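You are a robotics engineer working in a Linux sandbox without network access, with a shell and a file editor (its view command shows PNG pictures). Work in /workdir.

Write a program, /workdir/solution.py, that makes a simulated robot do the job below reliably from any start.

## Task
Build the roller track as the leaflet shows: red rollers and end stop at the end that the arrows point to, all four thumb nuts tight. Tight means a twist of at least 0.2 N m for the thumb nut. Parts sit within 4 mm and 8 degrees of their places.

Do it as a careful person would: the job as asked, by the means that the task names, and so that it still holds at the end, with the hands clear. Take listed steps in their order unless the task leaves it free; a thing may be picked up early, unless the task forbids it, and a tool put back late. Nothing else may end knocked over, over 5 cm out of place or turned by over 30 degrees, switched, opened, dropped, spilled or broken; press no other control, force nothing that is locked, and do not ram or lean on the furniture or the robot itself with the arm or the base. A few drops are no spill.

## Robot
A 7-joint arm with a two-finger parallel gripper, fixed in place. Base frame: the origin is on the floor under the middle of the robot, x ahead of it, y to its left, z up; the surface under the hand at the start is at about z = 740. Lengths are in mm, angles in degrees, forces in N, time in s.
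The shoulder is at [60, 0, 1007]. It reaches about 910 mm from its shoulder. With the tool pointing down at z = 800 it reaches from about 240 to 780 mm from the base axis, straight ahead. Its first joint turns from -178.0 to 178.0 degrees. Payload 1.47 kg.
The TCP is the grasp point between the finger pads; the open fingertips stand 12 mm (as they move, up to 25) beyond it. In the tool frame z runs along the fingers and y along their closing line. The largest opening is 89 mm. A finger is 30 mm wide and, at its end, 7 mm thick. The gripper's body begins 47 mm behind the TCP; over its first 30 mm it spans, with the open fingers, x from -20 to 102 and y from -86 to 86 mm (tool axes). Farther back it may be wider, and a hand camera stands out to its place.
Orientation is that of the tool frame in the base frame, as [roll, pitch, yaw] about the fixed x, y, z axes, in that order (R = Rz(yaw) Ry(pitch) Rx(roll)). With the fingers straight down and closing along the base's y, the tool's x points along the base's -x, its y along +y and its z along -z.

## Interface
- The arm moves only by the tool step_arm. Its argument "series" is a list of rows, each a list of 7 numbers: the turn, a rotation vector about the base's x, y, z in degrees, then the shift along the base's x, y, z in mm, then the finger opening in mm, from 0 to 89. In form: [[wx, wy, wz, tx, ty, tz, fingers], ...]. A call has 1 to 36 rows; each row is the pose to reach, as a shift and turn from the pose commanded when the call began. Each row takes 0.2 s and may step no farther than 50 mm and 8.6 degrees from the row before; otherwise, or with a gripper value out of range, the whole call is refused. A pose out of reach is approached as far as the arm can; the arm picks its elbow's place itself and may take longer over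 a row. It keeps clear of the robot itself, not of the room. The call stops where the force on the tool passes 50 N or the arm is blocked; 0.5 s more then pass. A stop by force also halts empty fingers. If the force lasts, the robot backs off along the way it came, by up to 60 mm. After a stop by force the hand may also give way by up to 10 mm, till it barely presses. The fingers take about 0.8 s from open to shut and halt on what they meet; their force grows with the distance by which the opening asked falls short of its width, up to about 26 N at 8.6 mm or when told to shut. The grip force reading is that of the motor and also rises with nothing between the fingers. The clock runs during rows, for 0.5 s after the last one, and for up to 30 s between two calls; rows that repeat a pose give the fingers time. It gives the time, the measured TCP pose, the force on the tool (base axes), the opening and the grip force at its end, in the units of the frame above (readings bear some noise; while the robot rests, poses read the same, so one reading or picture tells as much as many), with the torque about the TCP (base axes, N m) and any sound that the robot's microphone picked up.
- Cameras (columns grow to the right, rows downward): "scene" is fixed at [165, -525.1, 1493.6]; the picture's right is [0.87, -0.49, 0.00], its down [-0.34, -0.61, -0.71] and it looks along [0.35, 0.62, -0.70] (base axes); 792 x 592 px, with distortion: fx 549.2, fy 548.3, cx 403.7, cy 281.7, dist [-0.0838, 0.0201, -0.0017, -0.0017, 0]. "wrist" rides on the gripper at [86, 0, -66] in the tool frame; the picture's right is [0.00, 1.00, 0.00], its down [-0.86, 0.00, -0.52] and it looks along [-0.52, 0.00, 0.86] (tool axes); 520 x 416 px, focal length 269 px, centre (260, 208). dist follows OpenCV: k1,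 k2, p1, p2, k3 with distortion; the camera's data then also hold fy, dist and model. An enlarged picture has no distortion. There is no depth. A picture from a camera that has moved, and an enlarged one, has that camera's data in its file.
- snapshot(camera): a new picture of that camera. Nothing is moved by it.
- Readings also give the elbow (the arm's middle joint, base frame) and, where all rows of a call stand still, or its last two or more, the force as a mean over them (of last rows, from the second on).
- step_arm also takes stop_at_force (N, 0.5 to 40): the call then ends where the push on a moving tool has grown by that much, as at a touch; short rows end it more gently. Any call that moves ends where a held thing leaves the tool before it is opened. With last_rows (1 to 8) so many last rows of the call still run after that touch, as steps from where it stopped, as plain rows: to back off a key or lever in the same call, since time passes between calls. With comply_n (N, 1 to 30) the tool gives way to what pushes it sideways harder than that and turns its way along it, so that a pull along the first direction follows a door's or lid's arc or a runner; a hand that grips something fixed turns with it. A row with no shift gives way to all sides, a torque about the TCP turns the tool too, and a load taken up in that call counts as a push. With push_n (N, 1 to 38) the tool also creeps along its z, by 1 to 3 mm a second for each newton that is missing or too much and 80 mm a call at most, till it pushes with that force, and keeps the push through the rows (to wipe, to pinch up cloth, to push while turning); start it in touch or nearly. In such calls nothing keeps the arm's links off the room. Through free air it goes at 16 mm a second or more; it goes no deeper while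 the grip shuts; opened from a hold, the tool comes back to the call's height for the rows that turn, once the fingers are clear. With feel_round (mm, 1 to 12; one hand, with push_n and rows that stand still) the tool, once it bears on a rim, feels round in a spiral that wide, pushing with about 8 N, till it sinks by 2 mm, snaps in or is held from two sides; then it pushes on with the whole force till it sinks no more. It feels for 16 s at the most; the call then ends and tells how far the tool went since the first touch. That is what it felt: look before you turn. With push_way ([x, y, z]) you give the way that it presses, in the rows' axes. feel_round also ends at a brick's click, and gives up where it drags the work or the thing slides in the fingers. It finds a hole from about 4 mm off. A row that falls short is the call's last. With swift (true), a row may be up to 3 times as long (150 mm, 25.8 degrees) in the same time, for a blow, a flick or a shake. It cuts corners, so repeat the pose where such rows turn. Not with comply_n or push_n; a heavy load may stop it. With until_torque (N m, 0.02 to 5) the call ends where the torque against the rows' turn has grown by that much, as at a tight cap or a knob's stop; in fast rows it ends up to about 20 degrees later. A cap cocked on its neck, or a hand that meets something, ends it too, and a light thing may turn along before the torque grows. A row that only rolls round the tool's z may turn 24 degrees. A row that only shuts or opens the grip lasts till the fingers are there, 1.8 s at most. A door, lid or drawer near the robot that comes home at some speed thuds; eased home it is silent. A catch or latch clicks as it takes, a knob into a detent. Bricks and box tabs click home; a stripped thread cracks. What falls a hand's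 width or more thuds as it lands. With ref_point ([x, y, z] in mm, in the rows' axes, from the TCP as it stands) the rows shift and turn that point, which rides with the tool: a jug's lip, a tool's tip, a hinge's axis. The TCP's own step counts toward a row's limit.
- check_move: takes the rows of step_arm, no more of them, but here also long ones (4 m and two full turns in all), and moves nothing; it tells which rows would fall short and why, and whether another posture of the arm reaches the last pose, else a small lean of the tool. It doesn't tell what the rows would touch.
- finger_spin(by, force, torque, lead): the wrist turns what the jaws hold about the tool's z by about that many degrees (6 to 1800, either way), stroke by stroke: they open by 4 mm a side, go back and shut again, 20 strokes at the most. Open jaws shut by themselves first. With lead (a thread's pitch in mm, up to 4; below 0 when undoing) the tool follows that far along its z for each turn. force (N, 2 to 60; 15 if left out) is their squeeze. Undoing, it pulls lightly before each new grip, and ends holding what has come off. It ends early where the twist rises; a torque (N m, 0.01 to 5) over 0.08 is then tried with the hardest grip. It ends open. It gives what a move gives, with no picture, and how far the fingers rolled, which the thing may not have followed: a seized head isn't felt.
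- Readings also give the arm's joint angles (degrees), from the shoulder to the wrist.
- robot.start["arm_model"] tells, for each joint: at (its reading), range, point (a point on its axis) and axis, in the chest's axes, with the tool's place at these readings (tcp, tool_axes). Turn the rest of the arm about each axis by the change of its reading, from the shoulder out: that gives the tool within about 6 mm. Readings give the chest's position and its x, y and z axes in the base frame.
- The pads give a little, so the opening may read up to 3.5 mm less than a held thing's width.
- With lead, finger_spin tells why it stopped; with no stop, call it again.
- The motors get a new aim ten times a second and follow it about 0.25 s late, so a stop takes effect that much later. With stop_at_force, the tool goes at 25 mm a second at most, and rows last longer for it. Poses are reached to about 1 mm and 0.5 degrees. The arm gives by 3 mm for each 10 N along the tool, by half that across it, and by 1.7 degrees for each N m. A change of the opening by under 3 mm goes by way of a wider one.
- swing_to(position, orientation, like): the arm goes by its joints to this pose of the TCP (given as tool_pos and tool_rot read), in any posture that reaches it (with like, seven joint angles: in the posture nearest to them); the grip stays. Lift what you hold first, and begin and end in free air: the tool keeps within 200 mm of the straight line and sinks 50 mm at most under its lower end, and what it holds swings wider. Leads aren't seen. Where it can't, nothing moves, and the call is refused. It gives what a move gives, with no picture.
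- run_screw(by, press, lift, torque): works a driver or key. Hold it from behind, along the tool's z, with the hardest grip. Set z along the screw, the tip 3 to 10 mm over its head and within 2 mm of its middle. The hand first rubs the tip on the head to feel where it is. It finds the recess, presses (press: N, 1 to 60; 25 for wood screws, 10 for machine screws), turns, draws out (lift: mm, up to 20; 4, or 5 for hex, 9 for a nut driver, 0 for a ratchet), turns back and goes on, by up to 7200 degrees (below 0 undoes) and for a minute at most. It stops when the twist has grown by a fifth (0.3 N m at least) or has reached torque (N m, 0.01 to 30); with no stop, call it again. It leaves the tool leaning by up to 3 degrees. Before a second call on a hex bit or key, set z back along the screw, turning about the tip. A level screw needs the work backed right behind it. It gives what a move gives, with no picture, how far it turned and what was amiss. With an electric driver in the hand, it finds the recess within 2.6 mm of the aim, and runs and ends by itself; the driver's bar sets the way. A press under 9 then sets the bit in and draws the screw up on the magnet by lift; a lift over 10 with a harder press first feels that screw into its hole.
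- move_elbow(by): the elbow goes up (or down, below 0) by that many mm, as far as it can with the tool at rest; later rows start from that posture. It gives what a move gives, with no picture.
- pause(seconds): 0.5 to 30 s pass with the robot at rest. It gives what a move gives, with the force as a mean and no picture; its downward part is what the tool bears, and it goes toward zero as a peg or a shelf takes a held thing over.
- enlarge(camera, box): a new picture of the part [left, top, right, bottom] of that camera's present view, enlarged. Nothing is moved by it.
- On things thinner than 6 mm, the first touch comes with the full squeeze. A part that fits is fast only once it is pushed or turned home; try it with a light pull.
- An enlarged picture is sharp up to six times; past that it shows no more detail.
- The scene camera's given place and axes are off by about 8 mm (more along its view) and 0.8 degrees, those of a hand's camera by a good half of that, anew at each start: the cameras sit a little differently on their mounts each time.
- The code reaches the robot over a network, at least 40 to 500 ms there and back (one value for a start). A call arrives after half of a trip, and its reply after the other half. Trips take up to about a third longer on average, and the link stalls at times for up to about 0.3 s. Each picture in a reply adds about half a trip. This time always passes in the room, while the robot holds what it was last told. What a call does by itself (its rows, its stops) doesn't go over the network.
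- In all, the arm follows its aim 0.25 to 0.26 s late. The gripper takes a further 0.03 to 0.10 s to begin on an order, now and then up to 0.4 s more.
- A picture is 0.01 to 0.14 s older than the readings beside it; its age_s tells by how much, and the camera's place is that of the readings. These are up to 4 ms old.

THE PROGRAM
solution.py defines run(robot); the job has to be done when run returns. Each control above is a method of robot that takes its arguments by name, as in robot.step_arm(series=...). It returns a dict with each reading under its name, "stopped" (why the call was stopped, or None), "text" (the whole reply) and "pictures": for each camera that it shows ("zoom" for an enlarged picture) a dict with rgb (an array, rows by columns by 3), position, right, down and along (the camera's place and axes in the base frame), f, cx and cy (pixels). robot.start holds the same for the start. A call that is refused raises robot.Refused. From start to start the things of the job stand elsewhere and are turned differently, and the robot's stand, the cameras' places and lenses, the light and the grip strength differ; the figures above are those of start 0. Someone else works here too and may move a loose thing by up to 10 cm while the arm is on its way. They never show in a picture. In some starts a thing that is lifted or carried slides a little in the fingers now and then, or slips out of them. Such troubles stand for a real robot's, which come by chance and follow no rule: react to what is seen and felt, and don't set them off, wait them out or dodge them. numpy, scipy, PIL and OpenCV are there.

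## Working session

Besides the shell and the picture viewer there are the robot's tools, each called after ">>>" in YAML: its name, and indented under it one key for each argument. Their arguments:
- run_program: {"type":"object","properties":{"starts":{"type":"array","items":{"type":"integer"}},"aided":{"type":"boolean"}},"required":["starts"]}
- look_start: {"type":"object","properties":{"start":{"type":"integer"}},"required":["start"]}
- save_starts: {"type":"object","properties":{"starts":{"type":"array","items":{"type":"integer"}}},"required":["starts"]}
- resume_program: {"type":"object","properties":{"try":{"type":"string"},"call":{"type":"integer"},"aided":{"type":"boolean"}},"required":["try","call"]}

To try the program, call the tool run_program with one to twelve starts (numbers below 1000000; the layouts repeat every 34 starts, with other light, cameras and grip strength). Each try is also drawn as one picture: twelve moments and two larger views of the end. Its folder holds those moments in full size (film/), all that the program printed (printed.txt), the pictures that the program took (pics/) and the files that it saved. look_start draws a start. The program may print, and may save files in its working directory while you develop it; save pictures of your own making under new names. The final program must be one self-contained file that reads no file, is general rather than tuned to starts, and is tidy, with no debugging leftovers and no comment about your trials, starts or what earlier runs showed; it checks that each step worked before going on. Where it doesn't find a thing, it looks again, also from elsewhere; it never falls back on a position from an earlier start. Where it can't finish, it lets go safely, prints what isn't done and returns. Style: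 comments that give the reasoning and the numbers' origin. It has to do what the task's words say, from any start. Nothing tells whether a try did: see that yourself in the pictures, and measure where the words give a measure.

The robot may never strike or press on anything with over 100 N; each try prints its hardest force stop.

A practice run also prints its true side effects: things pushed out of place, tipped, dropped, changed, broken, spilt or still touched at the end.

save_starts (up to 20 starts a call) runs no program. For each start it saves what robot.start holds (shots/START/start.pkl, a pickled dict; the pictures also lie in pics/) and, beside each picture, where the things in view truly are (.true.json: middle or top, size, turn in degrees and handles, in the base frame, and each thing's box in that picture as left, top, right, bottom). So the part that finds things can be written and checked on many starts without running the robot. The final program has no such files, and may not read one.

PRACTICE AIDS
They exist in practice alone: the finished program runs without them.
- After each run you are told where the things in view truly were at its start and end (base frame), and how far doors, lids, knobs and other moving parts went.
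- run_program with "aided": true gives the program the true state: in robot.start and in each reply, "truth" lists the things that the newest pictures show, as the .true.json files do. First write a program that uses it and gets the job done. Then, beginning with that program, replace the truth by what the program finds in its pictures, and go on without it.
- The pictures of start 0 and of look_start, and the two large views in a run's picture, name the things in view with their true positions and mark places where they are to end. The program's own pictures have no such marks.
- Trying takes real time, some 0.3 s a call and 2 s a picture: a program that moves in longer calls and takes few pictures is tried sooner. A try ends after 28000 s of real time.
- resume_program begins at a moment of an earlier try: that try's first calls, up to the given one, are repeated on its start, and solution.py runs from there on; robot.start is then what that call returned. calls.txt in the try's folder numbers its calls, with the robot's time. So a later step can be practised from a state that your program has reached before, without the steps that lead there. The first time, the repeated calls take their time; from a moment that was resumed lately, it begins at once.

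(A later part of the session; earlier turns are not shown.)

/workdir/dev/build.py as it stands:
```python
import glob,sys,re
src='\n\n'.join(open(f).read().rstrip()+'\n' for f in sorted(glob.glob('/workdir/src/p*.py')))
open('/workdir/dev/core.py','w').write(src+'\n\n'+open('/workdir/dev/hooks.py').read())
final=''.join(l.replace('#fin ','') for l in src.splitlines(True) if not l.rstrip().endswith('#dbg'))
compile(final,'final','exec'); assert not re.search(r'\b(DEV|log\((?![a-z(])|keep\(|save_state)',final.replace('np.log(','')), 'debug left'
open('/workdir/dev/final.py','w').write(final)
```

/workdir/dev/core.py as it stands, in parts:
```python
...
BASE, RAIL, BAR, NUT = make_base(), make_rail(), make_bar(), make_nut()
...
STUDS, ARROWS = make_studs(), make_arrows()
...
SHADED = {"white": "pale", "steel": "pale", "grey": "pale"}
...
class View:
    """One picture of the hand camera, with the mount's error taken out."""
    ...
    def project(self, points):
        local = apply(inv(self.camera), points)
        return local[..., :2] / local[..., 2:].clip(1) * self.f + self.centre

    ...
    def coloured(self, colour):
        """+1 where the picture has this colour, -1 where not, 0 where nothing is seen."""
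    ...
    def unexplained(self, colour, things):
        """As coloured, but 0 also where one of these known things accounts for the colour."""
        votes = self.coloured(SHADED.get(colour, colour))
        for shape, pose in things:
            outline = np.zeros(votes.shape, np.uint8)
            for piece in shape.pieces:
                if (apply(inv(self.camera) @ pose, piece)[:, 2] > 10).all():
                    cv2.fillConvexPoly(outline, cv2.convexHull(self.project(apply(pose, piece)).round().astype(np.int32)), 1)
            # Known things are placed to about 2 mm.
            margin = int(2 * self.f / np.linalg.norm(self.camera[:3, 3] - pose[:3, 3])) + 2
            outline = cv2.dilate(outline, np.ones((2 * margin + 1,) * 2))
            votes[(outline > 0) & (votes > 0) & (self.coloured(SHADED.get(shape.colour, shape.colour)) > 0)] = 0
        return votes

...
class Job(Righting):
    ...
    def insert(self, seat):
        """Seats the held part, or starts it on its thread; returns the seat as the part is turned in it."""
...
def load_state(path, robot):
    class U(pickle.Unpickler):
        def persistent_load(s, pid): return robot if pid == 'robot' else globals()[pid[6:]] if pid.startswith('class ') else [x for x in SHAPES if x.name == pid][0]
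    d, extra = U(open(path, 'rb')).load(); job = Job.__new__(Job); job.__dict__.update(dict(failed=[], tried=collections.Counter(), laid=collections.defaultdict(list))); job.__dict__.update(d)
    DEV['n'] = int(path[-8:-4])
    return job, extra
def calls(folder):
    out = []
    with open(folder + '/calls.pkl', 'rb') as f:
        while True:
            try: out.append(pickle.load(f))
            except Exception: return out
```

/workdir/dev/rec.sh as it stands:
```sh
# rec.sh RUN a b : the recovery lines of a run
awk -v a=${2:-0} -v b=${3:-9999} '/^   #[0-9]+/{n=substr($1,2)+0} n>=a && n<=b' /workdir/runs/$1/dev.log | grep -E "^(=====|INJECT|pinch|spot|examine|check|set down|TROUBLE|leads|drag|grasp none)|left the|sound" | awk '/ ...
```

>>> run_program:
  starts: [204,205,206,207,208,209]
  aided: true

```text
start 204: the program ran to its end; ended at 707 s after 392 calls; force stops 0; side effects: none; picture: runs/031_start204/film.png
truly, at the start (base frame, mm): track base middle [612.0, 96.0, 772.0], turned -87.0 degrees; notched rail middle [565.0, 324.0, 755.0], turned 2.0 degrees; guide bar middle [589.0, 420.0, 753.0], turned -1.0 degrees; notched rail middle [550.0, 369.0, 755.0], turned 0.0 degrees; guide bar middle [551.0, 488.0, 753.0], turned -1.0 degrees; plain roller middle [424.0, -263.0, 759.0], turned 15.0 degrees; plain roller middle [465.0, -252.0, 759.0], turned 15.0 degrees; plain roller middle [546.0, -231.0, 759.0], turned 15.0 degrees; plain roller middle [587.0, -220.0, 759.0], turned 15.0 degrees; plain roller middle [668.0, -199.0, 759.0], turned 15.0 degrees; plain roller middle [708.0, -188.0, 759.0], turned 15.0 degrees; brake roller middle [505.0, -242.0, 759.0], turned 15.0 degrees; brake roller middle [627.0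, -210.0, 759.0], turned 15.0 degrees; end stop middle [385.0, -31.0, 750.0], turned -176.0 degrees; sensor bridge middle [458.0, -55.0, 765.0], turned 29.0 degrees; tray sensor middle [497.0, 264.0, 755.0], turned -83.0 degrees
truly, at the end (base frame, mm): track base middle [612.0, 96.0, 772.0], turned -87.0 degrees; notched rail middle [660.0, 98.0, 765.0], turned -87.0 degrees; guide bar middle [589.0, 420.0, 753.0], turned -1.0 degrees; notched rail middle [565.0, 94.0, 765.0], turned -87.0 degrees; guide bar middle [551.0, 488.0, 753.0], turned -1.0 degrees; plain roller middle [608.0, 215.0, 771.0], turned 93.0 degrees; plain roller middle [607.0, 181.0, 771.0], turned -87.0 degrees; plain roller middle [610.0, 147.0, 771.0], turned -87.0 degrees; plain roller middle [611.0, 113.0, 771.0], turned 93.0 degrees; plain roller middle [612.0, 79.0, 771.0], turned 93.0 degrees; plain roller middle [614.0, 45.0, 771.0], turned -88.0 degrees; brake roller middle [616.0, 11.0, 771.0], turned -87.0 degrees; brake roller middle [616.0, -23.0, 771.0], turned -178.0 degrees; end stop middle [385.0, -31.0, 750.0], turned -176.0 degrees; sensor bridge middle [458.0, -55.0, 765.0], turned 29.0 degrees; tray sensor middle [497.0, 264.0, 755.0], turned -83.0 degrees
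The roller track is built.

start 205: the program ran to its end; ended at 1171 s after 751 calls; force stops 0; side effects: none; picture: runs/031_start205/film.png
truly, at the start (base frame, mm): track base middle [708.0, -7.0, 772.0], turned -97.0 degrees; notched rail middle [669.0, 208.0, 755.0], turned -4.0 degrees; guide bar middle [615.0, 316.0, 753.0], turned 1.0 degrees; notched rail middle [637.0, 263.0, 755.0], turned -2.0 degrees; guide bar middle [638.0, 372.0, 753.0], turned 3.0 degrees; plain roller middle [499.0, -313.0, 759.0], turned 6.0 degrees; plain roller middle [541.0, -309.0, 759.0], turned 6.0 degrees; plain roller middle [625.0, -301.0, 759.0], turned 6.0 degrees; plain roller middle [667.0, -297.0, 759.0], turned 6.0 degrees; plain roller middle [750.0, -289.0, 759.0], turned 6.0 degrees; plain roller middle [792.0, -284.0, 759.0], turned 6.0 degrees; brake roller middle [583.0, -305.0, 759.0], turned 6.0 degrees; brake roller middle [708.0, -293.0, 759.0], turned 6.0 degrees; end stop middle [514.0, -140.0, 750.0], turned -165.0 degrees; sensor bridge middle [578.0, -99.0, 765.0], turned 0.0 degrees; tray sensor middle [491.0, 28.0, 755.0], turned -138.0 degrees
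truly, at the end (base frame, mm): track base middle [708.0, -7.0, 772.0], turned -97.0 degrees; notched rail middle [661.0, 0.0, 765.0], turned -97.0 degrees; guide bar middle [615.0, 316.0, 753.0], turned 1.0 degrees; notched rail middle [755.0, -12.0, 765.0], turned -97.0 degrees; guide bar middle [638.0, 372.0, 753.0], turned 3.0 degrees; plain roller middle [712.0, 37.0, 781.0], turned -87.0 degrees; plain roller middle [722.0, 112.0, 771.0], turned -97.0 degrees; plain roller middle [718.0, 78.0, 771.0], turned 83.0 degrees; plain roller middle [665.0, -297.0, 759.0], turned 5.0 degrees; plain roller middle [750.0, -289.0, 759.0], turned 6.0 degrees; plain roller middle [791.0, -284.0, 759.0], turned 6.0 degrees; brake roller middle [694.0, -125.0, 771.0], turned 83.0 degrees; brake roller middle [708.0, -293.0, 759.0], turned 6.0 degrees; end stop middle [514.0, -140.0, 750.0], turned -165.0 degrees; sensor bridge middle [578.0, -99.0, 765.0], turned 0.0 degrees; tray sensor middle [491.0, 28.0, 755.0], turned -138.0 degrees
crashed 1231, in examine
    views.append(self.look(spot, zoom * farther)[1])
                 ~~~~~~~~~^^^^^^^^^^^^^^^^^^^^^^
  File "/workdir/dev/core.py", line 1047, in look
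    picture = self.robot.enlarge(camera="wrist", box=np.r_[centre - half, centre + half].tolist())["pictures"]["zoom"]
              ~~~~~~~~~~~~~~~~~~^^^^^^^^^^^^^^^^^^^^^^^^^^^^^^^^^^^^^^^^^^^^^^^^^^^^^^^^^^^^^^^^^^
  File "/workdir/dev/core.py", line 2109, in call
    if DEV['n'] > DEV.get('cap', 1e9): raise RuntimeError('call cap')
                                       ^^^^^^^^^^^^^^^^^^^^^^^^^^^^^^
RuntimeError: call cap

start 206: the program ran to its end; ended at 1319 s after 751 calls; force stops 0; side effects: none; picture: runs/031_start206/film.png
truly, at the start (base frame, mm): track base middle [676.0, 18.0, 772.0], turned -89.0 degrees; notched rail middle [582.0, 235.0, 755.0], turned -2.0 degrees; guide bar middle [600.0, 368.0, 753.0], turned 0.0 degrees; notched rail middle [662.0, 306.0, 755.0], turned 8.0 degrees; guide bar middle [647.0, 427.0, 753.0], turned 4.0 degrees; plain roller middle [459.0, -227.0, 759.0], turned -11.0 degrees; plain roller middle [500.0, -235.0, 759.0], turned -11.0 degrees; plain roller middle [582.0, -252.0, 759.0], turned -11.0 degrees; plain roller middle [623.0, -260.0, 759.0], turned -11.0 degrees; plain roller middle [706.0, -276.0, 759.0], turned -11.0 degrees; plain roller middle [747.0, -285.0, 759.0], turned -11.0 degrees; brake roller middle [541.0, -243.0, 759.0], turned -11.0 degrees; brake roller middle [664.0, -268.0, 759.0], turned -11.0 degrees; end stop middle [435.0, -39.0, 750.0], turned -10.0 degrees; sensor bridge middle [533.0, -77.0, 765.0], turned 28.0 degrees; tray sensor middle [493.0, 8.0, 755.0], turned -89.0 degrees
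truly, at the end (base frame, mm): track base middle [676.0, 18.0, 772.0], turned -89.0 degrees; notched rail middle [723.0, 19.0, 765.0], turned -89.0 degrees; guide bar middle [600.0, 368.0, 753.0], turned 0.0 degrees; notched rail middle [628.0, 16.0, 765.0], turned -89.0 degrees; guide bar middle [647.0, 427.0, 753.0], turned 4.0 degrees; plain roller middle [674.0, 137.0, 771.0], turned -89.0 degrees; plain roller middle [674.0, 102.0, 771.0], turned -89.0 degrees; plain roller middle [674.0, 69.0, 771.0], turned 91.0 degrees; plain roller middle [674.0, 34.0, 771.0], turned 91.0 degrees; plain roller middle [677.0, -38.0, 778.0], turned -37.0 degrees; plain roller middle [676.0, 1.0, 771.0], turned -89.0 degrees; brake roller middle [677.0, -102.0, 771.0], turned 91.0 degrees; brake roller middle [677.0, -67.0, 771.0], turned 91.0 degrees; end stop middle [435.0, -39.0, 750.0], turned -10.0 degrees; sensor bridge middle [520.0, -82.0, 765.0], turned 16.0 degrees; tray sensor middle [493.0, 8.0, 755.0], turned -89.0 degrees
crashed elf.examine(shape, fresh[0])
  File "/workdir/dev/core.py", line 1231, in examine
    views.append(self.look(spot, zoom * farther)[1])
                 ~~~~~~~~~^^^^^^^^^^^^^^^^^^^^^^
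  File "/workdir/dev/core.py", line 1042, in look
    view = View(self.robot.snapshot(camera="wrist")["pictures"]["wrist"], self.arm.width, self.eyes)
                ~~~~~~~~~~~~~~~~~~~^^^^^^^^^^^^^^^^
  File "/workdir/dev/core.py", line 2109, in call
    if DEV['n'] > DEV.get('cap', 1e9): raise RuntimeError('call cap')
                                       ^^^^^^^^^^^^^^^^^^^^^^^^^^^^^^
RuntimeError: call cap

start 207: the program ran to its end; ended at 1272 s after 751 calls; force stops 0; side effects: none; picture: runs/031_start207/film.png
truly, at the start (base frame, mm): track base middle [649.0, 136.0, 772.0], turned 100.0 degrees; notched rail middle [397.0, 323.0, 755.0], turned -90.0 degrees; guide bar middle [588.0, 422.0, 753.0], turned -4.0 degrees; notched rail middle [624.0, 359.0, 755.0], turned -4.0 degrees; guide bar middle [640.0, 505.0, 753.0], turned -1.0 degrees; plain roller middle [463.0, -204.0, 759.0], turned 9.0 degrees; plain roller middle [504.0, -197.0, 759.0], turned 9.0 degrees; plain roller middle [587.0, -183.0, 759.0], turned 9.0 degrees; plain roller middle [628.0, -177.0, 759.0], turned 9.0 degrees; plain roller middle [711.0, -163.0, 759.0], turned 9.0 degrees; plain roller middle [753.0, -157.0, 759.0], turned 9.0 degrees; brake roller middle [546.0, -190.0, 759.0], turned 9.0 degrees; brake roller middle [670.0, -170.0, 759.0], turned 9.0 degrees; end stop middle [433.0, 17.0, 750.0], turned 175.0 degrees; sensor bridge middle [482.0, 16.0, 765.0], turned -1.0 degrees; tray sensor middle [489.0, 115.0, 755.0], turned -147.0 degrees
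truly, at the end (base frame, mm): track base middle [649.0, 136.0, 772.0], turned 100.0 degrees; notched rail middle [695.0, 144.0, 765.0], turned -80.0 degrees; guide bar middle [588.0, 422.0, 753.0], turned -4.0 degrees; notched rail middle [603.0, 128.0, 765.0], turned -80.0 degrees; guide bar middle [640.0, 505.0, 753.0], turned -1.0 degrees; plain roller middle [668.0, 18.0, 771.0], turned -80.0 degrees; plain roller middle [670.0, -9.0, 775.0], turned 84.0 degrees; plain roller middle [663.0, 51.0, 771.0], turned 100.0 degrees; plain roller middle [657.0, 85.0, 771.0], turned 100.0 degrees; plain roller middle [653.0, 120.0, 771.0], turned 100.0 degrees; plain roller middle [817.0, 44.0, 751.0], turned -174.0 degrees; brake roller middle [629.0, 253.0, 771.0], turned -80.0 degrees; brake roller middle [634.0, 220.0, 771.0], turned 100.0 degrees; end stop middle [433.0, 17.0, 750.0], turned 175.0 degrees; sensor bridge middle [482.0, 16.0, 765.0], turned -1.0 degrees; tray sensor middle [489.0, 115.0, 755.0], turned -147.0 degrees
crashed elf.examine(shape, fresh[0])
  File "/workdir/dev/core.py", line 1231, in examine
    views.append(self.look(spot, zoom * farther)[1])
                 ~~~~~~~~~^^^^^^^^^^^^^^^^^^^^^^
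  File "/workdir/dev/core.py", line 1042, in look
    view = View(self.robot.snapshot(camera="wrist")["pictures"]["wrist"], self.arm.width, self.eyes)
                ~~~~~~~~~~~~~~~~~~~^^^^^^^^^^^^^^^^
  File "/workdir/dev/core.py", line 2109, in call
    if DEV['n'] > DEV.get('cap', 1e9): raise RuntimeError('call cap')
                                       ^^^^^^^^^^^^^^^^^^^^^^^^^^^^^^
RuntimeError: call cap

start 208: the program ran to its end; ended at 1181 s after 751 calls; force stops 0; side effects: none; picture: runs/031_start208/film.png
truly, at the start (base frame, mm): track base middle [674.0, -41.0, 772.0], turned -87.0 degrees; notched rail middle [591.0, 177.0, 755.0], turned 0.0 degrees; guide bar middle [603.0, 260.0, 753.0], turned -3.0 degrees; notched rail middle [681.0, 214.0, 755.0], turned 0.0 degrees; guide bar middle [606.0, 332.0, 753.0], turned -2.0 degrees; plain roller middle [448.0, -396.0, 759.0], turned 15.0 degrees; plain roller middle [488.0, -385.0, 759.0], turned 15.0 degrees; plain roller middle [569.0, -363.0, 759.0], turned 15.0 degrees; plain roller middle [610.0, -352.0, 759.0], turned 15.0 degrees; plain roller middle [691.0, -330.0, 759.0], turned 15.0 degrees; plain roller middle [732.0, -319.0, 759.0], turned 15.0 degrees; brake roller middle [529.0, -374.0, 759.0], turned 15.0 degrees; brake roller middle [650.0, -341.0, 759.0], turned 15.0 degrees; end stop middle [427.0, -94.0, 750.0], turned -8.0 degrees; sensor bridge middle [515.0, -186.0, 765.0], turned 22.0 degrees; tray sensor middle [533.0, 135.0, 755.0], turned 23.0 degrees
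truly, at the end (base frame, mm): track base middle [674.0, -41.0, 772.0], turned -87.0 degrees; notched rail middle [721.0, -37.0, 765.0], turned -87.0 degrees; guide bar middle [603.0, 260.0, 753.0], turned -3.0 degrees; notched rail middle [627.0, -43.0, 765.0], turned -87.0 degrees; guide bar middle [606.0, 332.0, 753.0], turned -2.0 degrees; plain roller middle [668.0, 79.0, 771.0], turned -87.0 degrees; plain roller middle [668.0, 45.0, 771.0], turned -87.0 degrees; plain roller middle [671.0, 11.0, 771.0], turned 93.0 degrees; plain roller middle [675.0, -74.0, 780.0], turned 72.0 degrees; plain roller middle [673.0, -24.0, 771.0], turned 93.0 degrees; plain roller middle [682.0, -101.0, 781.0], turned 94.0 degrees; brake roller middle [681.0, -159.0, 771.0], turned 93.0 degrees; brake roller middle [679.0, -125.0, 771.0], turned -87.0 degrees; end stop middle [427.0, -94.0, 750.0], turned -8.0 degrees; sensor bridge middle [511.0, -187.0, 765.0], turned 17.0 degrees; tray sensor middle [533.0, 135.0, 755.0], turned 23.0 degrees
crashed 1231, in examine
    views.append(self.look(spot, zoom * farther)[1])
                 ~~~~~~~~~^^^^^^^^^^^^^^^^^^^^^^
  File "/workdir/dev/core.py", line 1047, in look
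    picture = self.robot.enlarge(camera="wrist", box=np.r_[centre - half, centre + half].tolist())["pictures"]["zoom"]
              ~~~~~~~~~~~~~~~~~~^^^^^^^^^^^^^^^^^^^^^^^^^^^^^^^^^^^^^^^^^^^^^^^^^^^^^^^^^^^^^^^^^^
  File "/workdir/dev/core.py", line 2109, in call
    if DEV['n'] > DEV.get('cap', 1e9): raise RuntimeError('call cap')
                                       ^^^^^^^^^^^^^^^^^^^^^^^^^^^^^^
RuntimeError: call cap

start 209: the program ran to its end; ended at 1242 s after 751 calls; force stops 0; side effects: none; picture: runs/031_start209/film.png
truly, at the start (base frame, mm): track base middle [611.0, -66.0, 772.0], turned -88.0 degrees; notched rail middle [550.0, 170.0, 755.0], turned 0.0 degrees; guide bar middle [550.0, 268.0, 753.0], turned 0.0 degrees; notched rail middle [608.0, 220.0, 755.0], turned -5.0 degrees; guide bar middle [561.0, 341.0, 753.0], turned -169.0 degrees; plain roller middle [433.0, -408.0, 759.0], turned 9.0 degrees; plain roller middle [474.0, -402.0, 759.0], turned 9.0 degrees; plain roller middle [557.0, -389.0, 759.0], turned 9.0 degrees; plain roller middle [599.0, -383.0, 759.0], turned 9.0 degrees; plain roller middle [682.0, -370.0, 759.0], turned 9.0 degrees; plain roller middle [723.0, -363.0, 759.0], turned 9.0 degrees; brake roller middle [516.0, -395.0, 759.0], turned 9.0 degrees; brake roller middle [640.0, -376.0, 759.0], turned 9.0 degrees; end stop middle [392.0, -210.0, 750.0], turned 36.0 degrees; sensor bridge middle [493.0, -95.0, 765.0], turned -2.0 degrees; tray sensor middle [424.0, -75.0, 755.0], turned -114.0 degrees
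truly, at the end (base frame, mm): track base middle [611.0, -66.0, 772.0], turned -88.0 degrees; notched rail middle [658.0, -64.0, 765.0], turned -88.0 degrees; guide bar middle [550.0, 268.0, 753.0], turned 0.0 degrees; notched rail middle [563.0, -67.0, 765.0], turned -88.0 degrees; guide bar middle [561.0, 341.0, 753.0], turned -169.0 degrees; plain roller middle [613.0, -99.0, 761.0], turned -38.0 degrees; plain roller middle [607.0, 54.0, 771.0], turned -88.0 degrees; plain roller middle [607.0, 20.0, 771.0], turned 92.0 degrees; plain roller middle [608.0, -14.0, 771.0], turned 92.0 degrees; plain roller middle [664.0, -175.0, 791.0], turned -108.0 degrees; plain roller middle [610.0, -49.0, 771.0], turned -88.0 degrees; brake roller middle [615.0, -185.0, 771.0], turned 92.0 degrees; brake roller middle [615.0, -150.0, 771.0], turned 92.0 degrees; end stop middle [392.0, -210.0, 750.0], turned 36.0 degrees; sensor bridge middle [493.0, -95.0, 765.0], turned -2.0 degrees; tray sensor middle [424.0, -75.0, 755.0], turned -114.0 degrees
crashed elf.examine(shape, fresh[0])
  File "/workdir/dev/core.py", line 1231, in examine
    views.append(self.look(spot, zoom * farther)[1])
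                 ~~~~~~~~~^^^^^^^^^^^^^^^^^^^^^^
  File "/workdir/dev/core.py", line 1042, in look
    view = View(self.robot.snapshot(camera="wrist")["pictures"]["wrist"], self.arm.width, self.eyes)
                ~~~~~~~~~~~~~~~~~~~^^^^^^^^^^^^^^^^
  File "/workdir/dev/core.py", line 2109, in call
    if DEV['n'] > DEV.get('cap', 1e9): raise RuntimeError('call cap')
                                       ^^^^^^^^^^^^^^^^^^^^^^^^^^^^^^
RuntimeError: call cap
```

```bash
cd /workdir; for s in 205 206 207 208 209; do echo "## $s"; bash dev/rec.sh 031_start$s 0 9999 130 | grep -v "^leads\|^spot\|^check\|^set\|^=====" | head -13; done
```

```text
## 205
INJECT plain roller 0.86 [715.88  37.08 854.28] in base [-45.     3.06 114.09] 66
TROUBLE stopped on the way 68
examine plain roller [836.08 432.35 765.  ] 2 5254 0.15 0.81 [807.37 449.76 743.26] 1.37 [ 94.4 415.8 -37.7  -6.3  88. ]
examine plain roller [421.09 -56.4  765.  ] 4 335 0.16 0.58 [422.71 -61.8  740.05] 0.08 [-118.3  247.2  -18.9   -6.1   90. ]
examine plain roller [433.7  158.07 765.  ] 4 469 0.10 0.58 [423.65 161.65 738.46] 0.59 [-289.4  127.7  -42.5   -6.2   88. ]
examine plain roller [ 421.86 -383.99  765.  ] 4 367 0.08 0.92 [ 418.42 -379.02  752.41] 0.01 [-122.6  -70.    -6.6   -6.    90. ]
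TROUBLE met something over the seat 205
examine plain roller [ 663.9  -295.91  765.  ] 4 1683 0.50 0.95 [ 665.75 -297.18  759.06] 0.31 [-0.2 -0.2  0.1 -0.6 90. ]
examine plain roller [838.22 433.38 765.  ] 2 5951 0.08 0.59 [806.27 441.52 753.9 ] 2.73 [ 84.3 329.5 -17.1   4.7  90. ]
examine plain roller [ 420.98 -386.49  765.  ] 4 477 0.06 0.90 [ 417.42 -381.03  755.55] 3.45 [-248.6  -84.    -3.4   -6.3   90. ]
examine plain roller [420.49 -55.18 765.  ] 4 414 0.15 0.58 [422.78 -61.14 740.43] 0.00 [-289.2  -96.1  -40.6   -5.    88. ]
TROUBLE met something over the seat 294
examine plain roller [ 663.51 -296.    765.  ] 4 1652 0.50 0.97 [ 665.34 -297.1   758.9 ] 0.26 [-0.7 -0.1 -0.1 -0.4 90. ]
## 206
INJECT plain roller 0.62 [640.28 -43.37 854.94] in base [ 61.75 -36.75 114.8 ] 83
TROUBLE stopped on the way 85
examine plain roller [531.2  -62.54 765.  ] 4 6542 0.11 0.58 [523.08 -77.04 751.24] 2.64 [-32.9  -9.    0.2  25.7  90. ]
examine plain roller [ 676.44 -420.61  765.  ] 4 18004 0.10 0.78 [ 697.43 -485.62  749.59] 0.58 [ -49.6 -200.6   -9.4   -5.4   90.
examine sensor bridge [531.2  -62.54 765.  ] 4 6575 0.74 1.00 [523.95 -79.52 740.27] 0.66 [-0.3  1.4  0.1  0.1  0. ]
examine plain roller [397.34 -73.07 765.  ] 4 227 0.11 0.70 [374.4  -74.24 743.57] 0.36 [-181.6   -6.2   -7.4    2.2   90. ]
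examine plain roller [397.39  84.69 765.  ] 4 223 0.08 0.24 [385.56  72.89 759.94] 0.67 [-170.4  140.9    8.9    1.2   90. ]
examine plain roller [ 384.21 -151.02  765.  ] 4 177 0.11 0.40 [ 384.   -160.13  758.07] 0.86 [-172.   -92.1    7.1    2.6   90. ]
examine plain roller [398.38 361.78 765.  ] 4 161 0.10 0.92 [374.96 328.75 743.38] 0.39 [-299.   190.7  -27.6   -2.2   90. ]
examine plain roller [555.55 -44.69 765.  ] 4 1446 0.52 1.00 [556.07 -66.93 751.2 ] 0.22 [ 0.1  1.1  0.2  0.1 90. ]
INJECT red roller 0.57 [ 681.01 -154.04  851.91] in base [172.86   1.84 111.45] 296
TROUBLE stopped on the way 298
examine red roller [ 665.25 -175.49  765.  ] 4 1712 0.65 1.00 [ 668.39 -173.81  757.3 ] 9.43 [  0.4   1.2   0.3 -17.4 100. ]
## 207
INJECT plain roller 0.82 [648.6    1.74 853.43] in base [-132.49   23.64  113.43] 84
TROUBLE stopped on the way 86
examine plain roller [388.47 109.55 765.  ] 4 126 0.06 0.59 [370.83  99.27 750.33] 1.51 [-298.2   80.3  -20.7   -9.8   90. ]
examine plain roller [387.83 440.05 765.  ] 4 107 0.10 0.86 [375.2  391.95 742.76] 0.07 [-293.8  372.9  -28.2  -10.2   90. ]
examine plain roller [ 704.26 -607.78  765.  ] 2 15512 0.07 0.24 [ 652.2  -576.39  753.32] 1.81 [  65.2 -393.4   -5.7  -15.6   90.
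INJECT red roller 0.72 [667.79 126.61 851.97] in base [-11.98 -16.45 111.83] 208
TROUBLE stopped on the way 210
examine red roller [676.89 128.4  765.  ] 4 2066 0.69 1.00 [669.89 124.5  778.89] 30.64 [  0.9   0.5   0.9 -28.9  59. ]
examine plain roller [388.46 111.32 765.  ] 4 131 0.04 0.42 [379.48 101.61 749.3 ] 0.39 [-279.5   16.6  -21.7  -10.2   90. ]
examine plain roller [387.57 443.17 765.  ] 4 195 0.08 0.92 [375.22 430.92 743.05] 0.29 [-283.8  345.9  -27.9  -10.    90. ]
examine plain roller [ 704.18 -607.    765.  ] 2 15419 0.09 0.31 [ 651.99 -583.1   778.62] 47.56 [ -60.  -420.1   19.6   -2.7   90
pinch -5.19 22 28 roll 0 -> [0] lean 10.64 [-3.3   0.   20.75]
examine red roller [ 540.   -320.    750.83] 4 1224 0.59 1.00 [ 542.36 -318.56  750.75] 0.08 [ 1.4  0.4 -0.2 -0.5 90. ]
## 208
INJECT plain roller 0.44 [ 607.77 -223.83  851.51] in base [179.01 -75.28 110.86] 83
TROUBLE stopped on the way 85
examine plain roller [ 587.12 -260.23  765.  ] 4 1013 0.47 1.00 [ 586.04 -263.42  751.62] 0.63 [ 0.  -0.4  0.6 -1.  90. ]
INJECT plain roller 0.89 [675.7  -70.49 852.14] in base [ 30.24   0.28 111.25] 177
TROUBLE stopped on the way 179
examine plain roller [819.82 396.63 765.  ] 2 7210 0.09 0.99 [799.91 396.4  796.07] 39.31 [131.9 317.4  25.1  -0.3  90. ]
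examine plain roller [383.32  73.   765.  ] 4 600 0.13 0.67 [372.76  66.61 741.3 ] 0.54 [-295.2  -12.4  -29.7   -3.4   90. ]
examine plain roller [382.92 -64.88 765.  ] 4 646 0.09 0.62 [372.88 -57.29 740.89] 0.13 [-298.1  -67.3  -30.1   -3.3   90. ]
examine plain roller [ 465.68 -400.56  765.  ] 4 11986 0.12 1.00 [ 374.69 -394.66  780.96] 0.08 [-316.3  -64.7   22.   -15.3   90.
examine plain roller [ 379.6  -398.47  765.  ] 4 574 0.06 0.92 [ 373.1  -391.19  740.87] 0.62 [-317.9  -61.2  -18.1  -14.8   90. ]
examine plain roller [ 707.09 -566.41  765.  ] 2 20666 0.14 0.91 [ 685.07 -571.36  777.97] 15.96 [  -5.9 -241.4   19.   -28.4   90
INJECT plain roller 0.89 [691.23 -87.29 852.92] in base [ 47.78  14.97 112.09] 314
TROUBLE stopped on the way 316
## 209
TROUBLE the notched rail is not where it was 43
examine notched rail [693.5 179.2 765. ] 4 7491 0.79 0.97 [687.45 180.59 740.08] 0.84 [-0.6 -0.6 -0.  -0.2  0. ]
INJECT plain roller 0.72 [602.3  -89.17 851.19] in base [ 22.27  -9.07 110.53] 100
TROUBLE stopped on the way 102
examine plain roller [ 427.12 -392.89  765.  ] 4 8445 0.05 0.95 [ 330.39 -397.24  750.07] 2.29 [-143.6    4.8   -8.9   -6.1   90. 
examine plain roller [330.7  161.26 765.  ] 4 1962 0.09 0.83 [323.64 169.85 741.9 ] 1.14 [-288.4  267.9  -19.1   36.8   90. ]
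examine plain roller [ 536.82 -391.77  765.  ] 4 26 0.05 0.00 [ 540.61 -411.95  748.67] 0.61 [-16.4 -23.  -10.3  22.7  90. ]
examine plain roller [332.46 118.14 765.  ] 4 2492 0.06 0.76 [320.02 118.65 749.97] 0.70 [-292.   216.7  -11.    37.9   90. ]
examine plain roller [ 498.86 -401.65  765.  ] 4 27 0.01 0.13 [ 521.48 -421.62  748.78] 1.95 [-35.5 -32.6 -10.2  31.   90. ]
examine plain roller [ 579.1  -383.28  765.  ] 4 40 0.08 0.13 [ 531.84 -444.13  762.32] 75.05 [-25.2 -55.1   3.3  40.6  90. ]
examine plain roller [ 580.66 -557.33  765.  ] 4 15577 0.09 0.96 [ 618.39 -577.4   762.11] 16.67 [  19.4 -194.4    3.1  -15.    90
INJECT plain roller 0.71 [ 660.68 -131.35  858.04] in base [ 66.44  47.39 117.19] 315
TROUBLE stopped on the way 317
```

```bash
cd /workdir && cat > /tmp/s.py <<'E'
import sys; sys.path.insert(0,'/workdir/dev')
from core import *
import re
rows=[]
for run in sys.argv[1:]:
    run,k=run.split(':')
    c=calls('/workdir/runs/'+run); n=0; ns=[]
    for l in open('/workdir/runs/%s/dev.log'%run):
        m=re.match(r'   #(\d+)',l)
        if m: n=int(m.group(1))
        if l.startswith('inspect'): ns.append(n+2)
    n=ns[int(k)]
    idx=[i for i in range(n+1) if c[i][0]=='enlarge'][-3:]
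    rows.append(np.hstack([cv2.resize(c[i][2]['pictures']['zoom']['rgb'],(440,352),interpolation=cv2.INTER_AREA) for i in idx])); print(run,n,c[idx[0]][2]['pictures']['zoom']['rgb'].shape)
cv2.imwrite('/tmp/z.png',np.vstack(rows)[...,::-1])
E
python3 /tmp/s.py 031_start205:0 031_start206:-1 031_start207:0 031_start209:-1
```

```text
031_start205 140 (416, 520, 3)
031_start206 685 (416, 520, 3)
031_start207 146 (416, 520, 3)
031_start209 737 (416, 520, 3)
```

View /tmp/z.png

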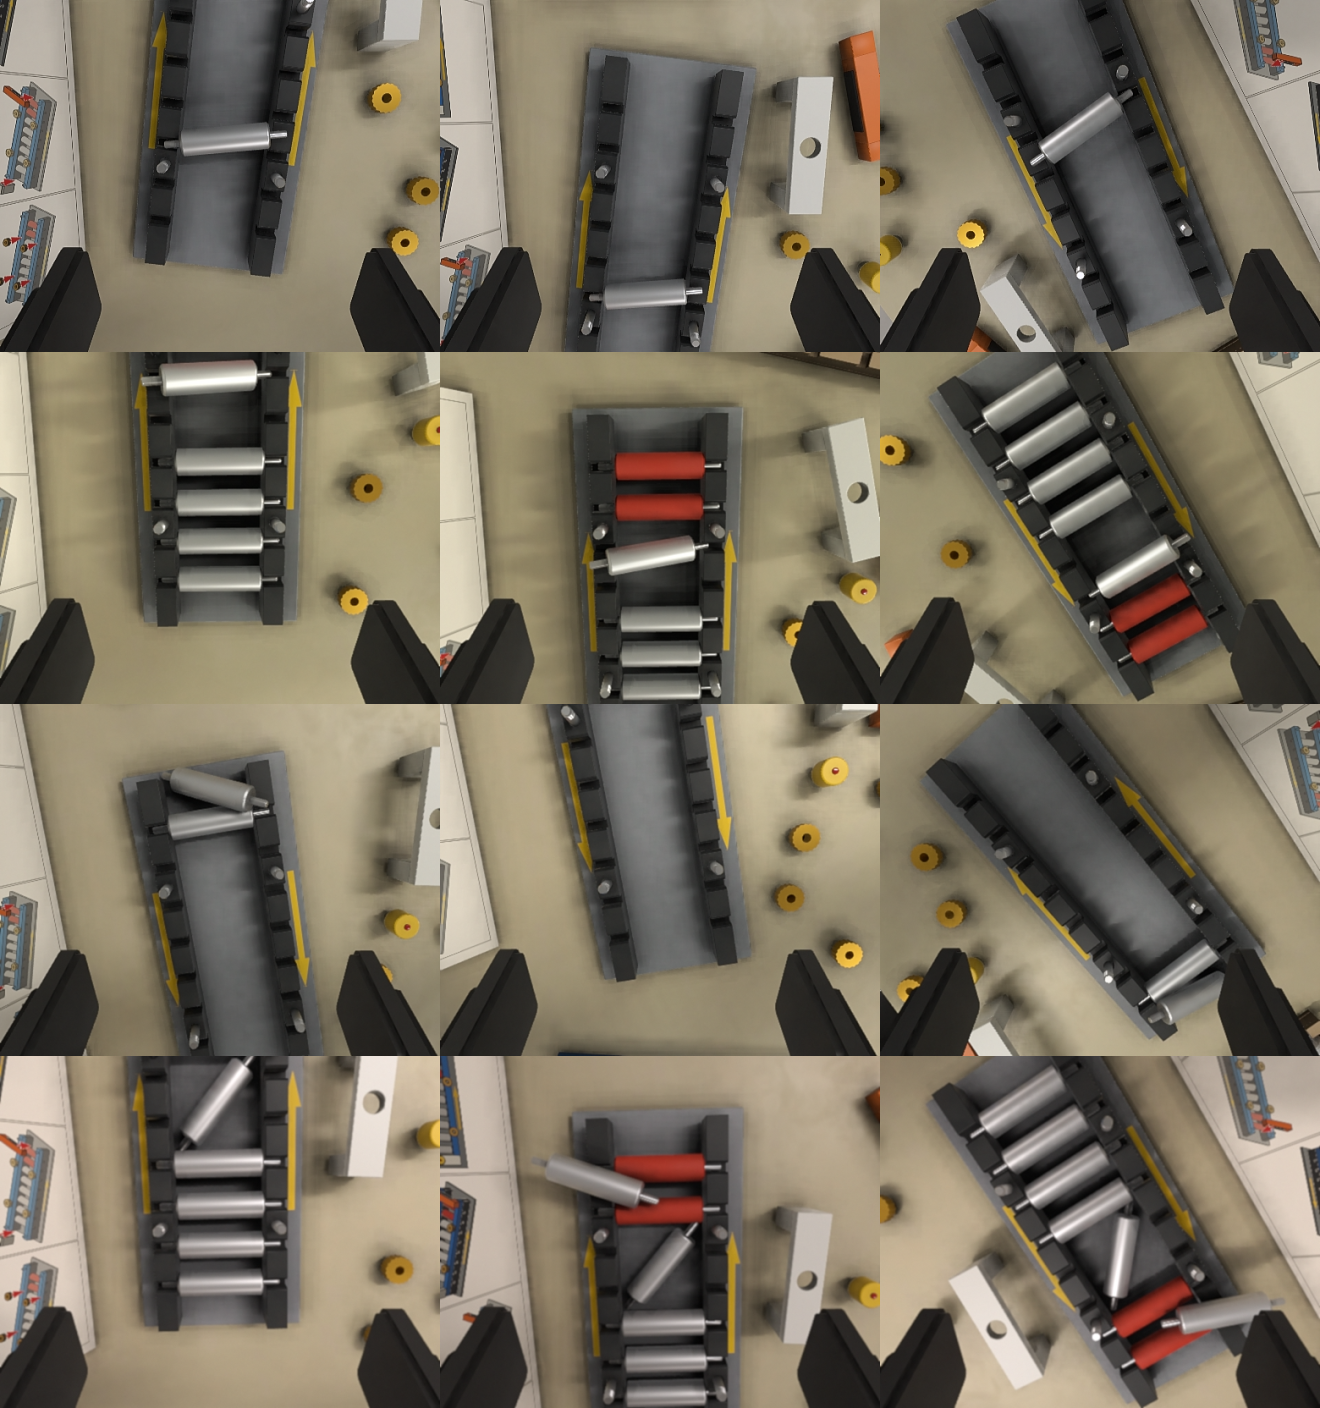

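```bash
cd /workdir && python3 - <<'E'
def sub(f,a,b):
    s=open(f).read(); assert s.count(a)==1,(f,a,s.count(a)); open(f,'w').write(s.replace(a,b))
sub('src/p3_vision.py','''            outline = cv2.dilate(outline, np.ones((2 * margin + 1,) * 2))
            votes[(outline > 0) & (votes > 0) & (self.coloured(SHADED.get(shape.colour, shape.colour)) > 0)] = 0
''','''            own = cv2.dilate(outline, np.ones((2 * margin + 1,) * 2)) * self.coloured(SHADED.get(shape.colour, shape.colour)) > 0
            if shape is BASE and own.any():
                # The plate has the tint of steel, but is darker.
                brightness = self.cache["tones"][0]
                own &= brightness < 1.15 * np.percentile(brightness[own], 60)
            votes[own & (votes > 0)] = 0
''')
E
python3 dev/build.py; cat > /tmp/s.py <<'E'
import sys; sys.path.insert(0,'/workdir/dev')
from core import *
import re,glob
rows=[]
for run in sys.argv[1:]:
    run,n=run.split(':'); n=int(n)
    c=calls('/workdir/runs/'+run); job,_=load_state('/workdir/runs/%s/state_%04d.pkl'%(run,n),None)
    things=job.things()+[(ARROWS,job.base),(STUDS,job.base)]
    ov=[i for i in range(n,n+14) if c[i][0]=='snapshot'][:3]
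    l=[x for x in open('/workdir/runs/%s/dev.log'%run).read().split('\n')]
    m=0;ns=[]
    for x in l:
        q=re.match(r'   #(\d+)',x)
        if q: m=int(q.group(1))
        if x.startswith('inspect') and m>n: ns.append(m+2)
    idx=[i for i in range(ns[0]+1) if c[i][0]=='enlarge'][-3:]
    vs=[View(c[ov[1]][2]['pictures']['wrist'],88.7,job.eyes)]+[View(c[i][2]['pictures']['zoom'],88.7,job.eyes) for i in idx]
    ims=[]
    for v in vs:
        im=v.rgb.astype('u1').copy(); im[v.unexplained('steel',things)>0]=(0,255,0); ims.append(im)
    q=vs[0].project(job.base[:3,3]).astype(int).clip((130,104),(390,312)); ims[0]=ims[0][q[1]-104:q[1]+104,q[0]-130:q[0]+130]
    rows.append(np.hstack([cv2.resize(im,(340,272),interpolation=cv2.INTER_AREA) for im in ims]))
cv2.imwrite('/tmp/z.png',np.vstack(rows)[...,::-1])
E
grep -h "TROUBLE stopped" runs/031_start20[6-9]/dev.log | tr '\n' ' '; python3 /tmp/s.py 031_start205:68 031_start207:86 031_start208:179 031_start209:102 031_start209:317
```

```text
TROUBLE stopped on the way 85 TROUBLE stopped on the way 298 TROUBLE stopped on the way 357 TROUBLE stopped on the way 86 TROUBLE stopped on the way 210 TROUBLE stopped on the way 355 TROUBLE stopped on the way 85 TROUBLE stopped on the way 179 TROUBLE stopped on the way 316 TROUBLE stopped on the way 102 TROUBLE stopped on the way 317 
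```

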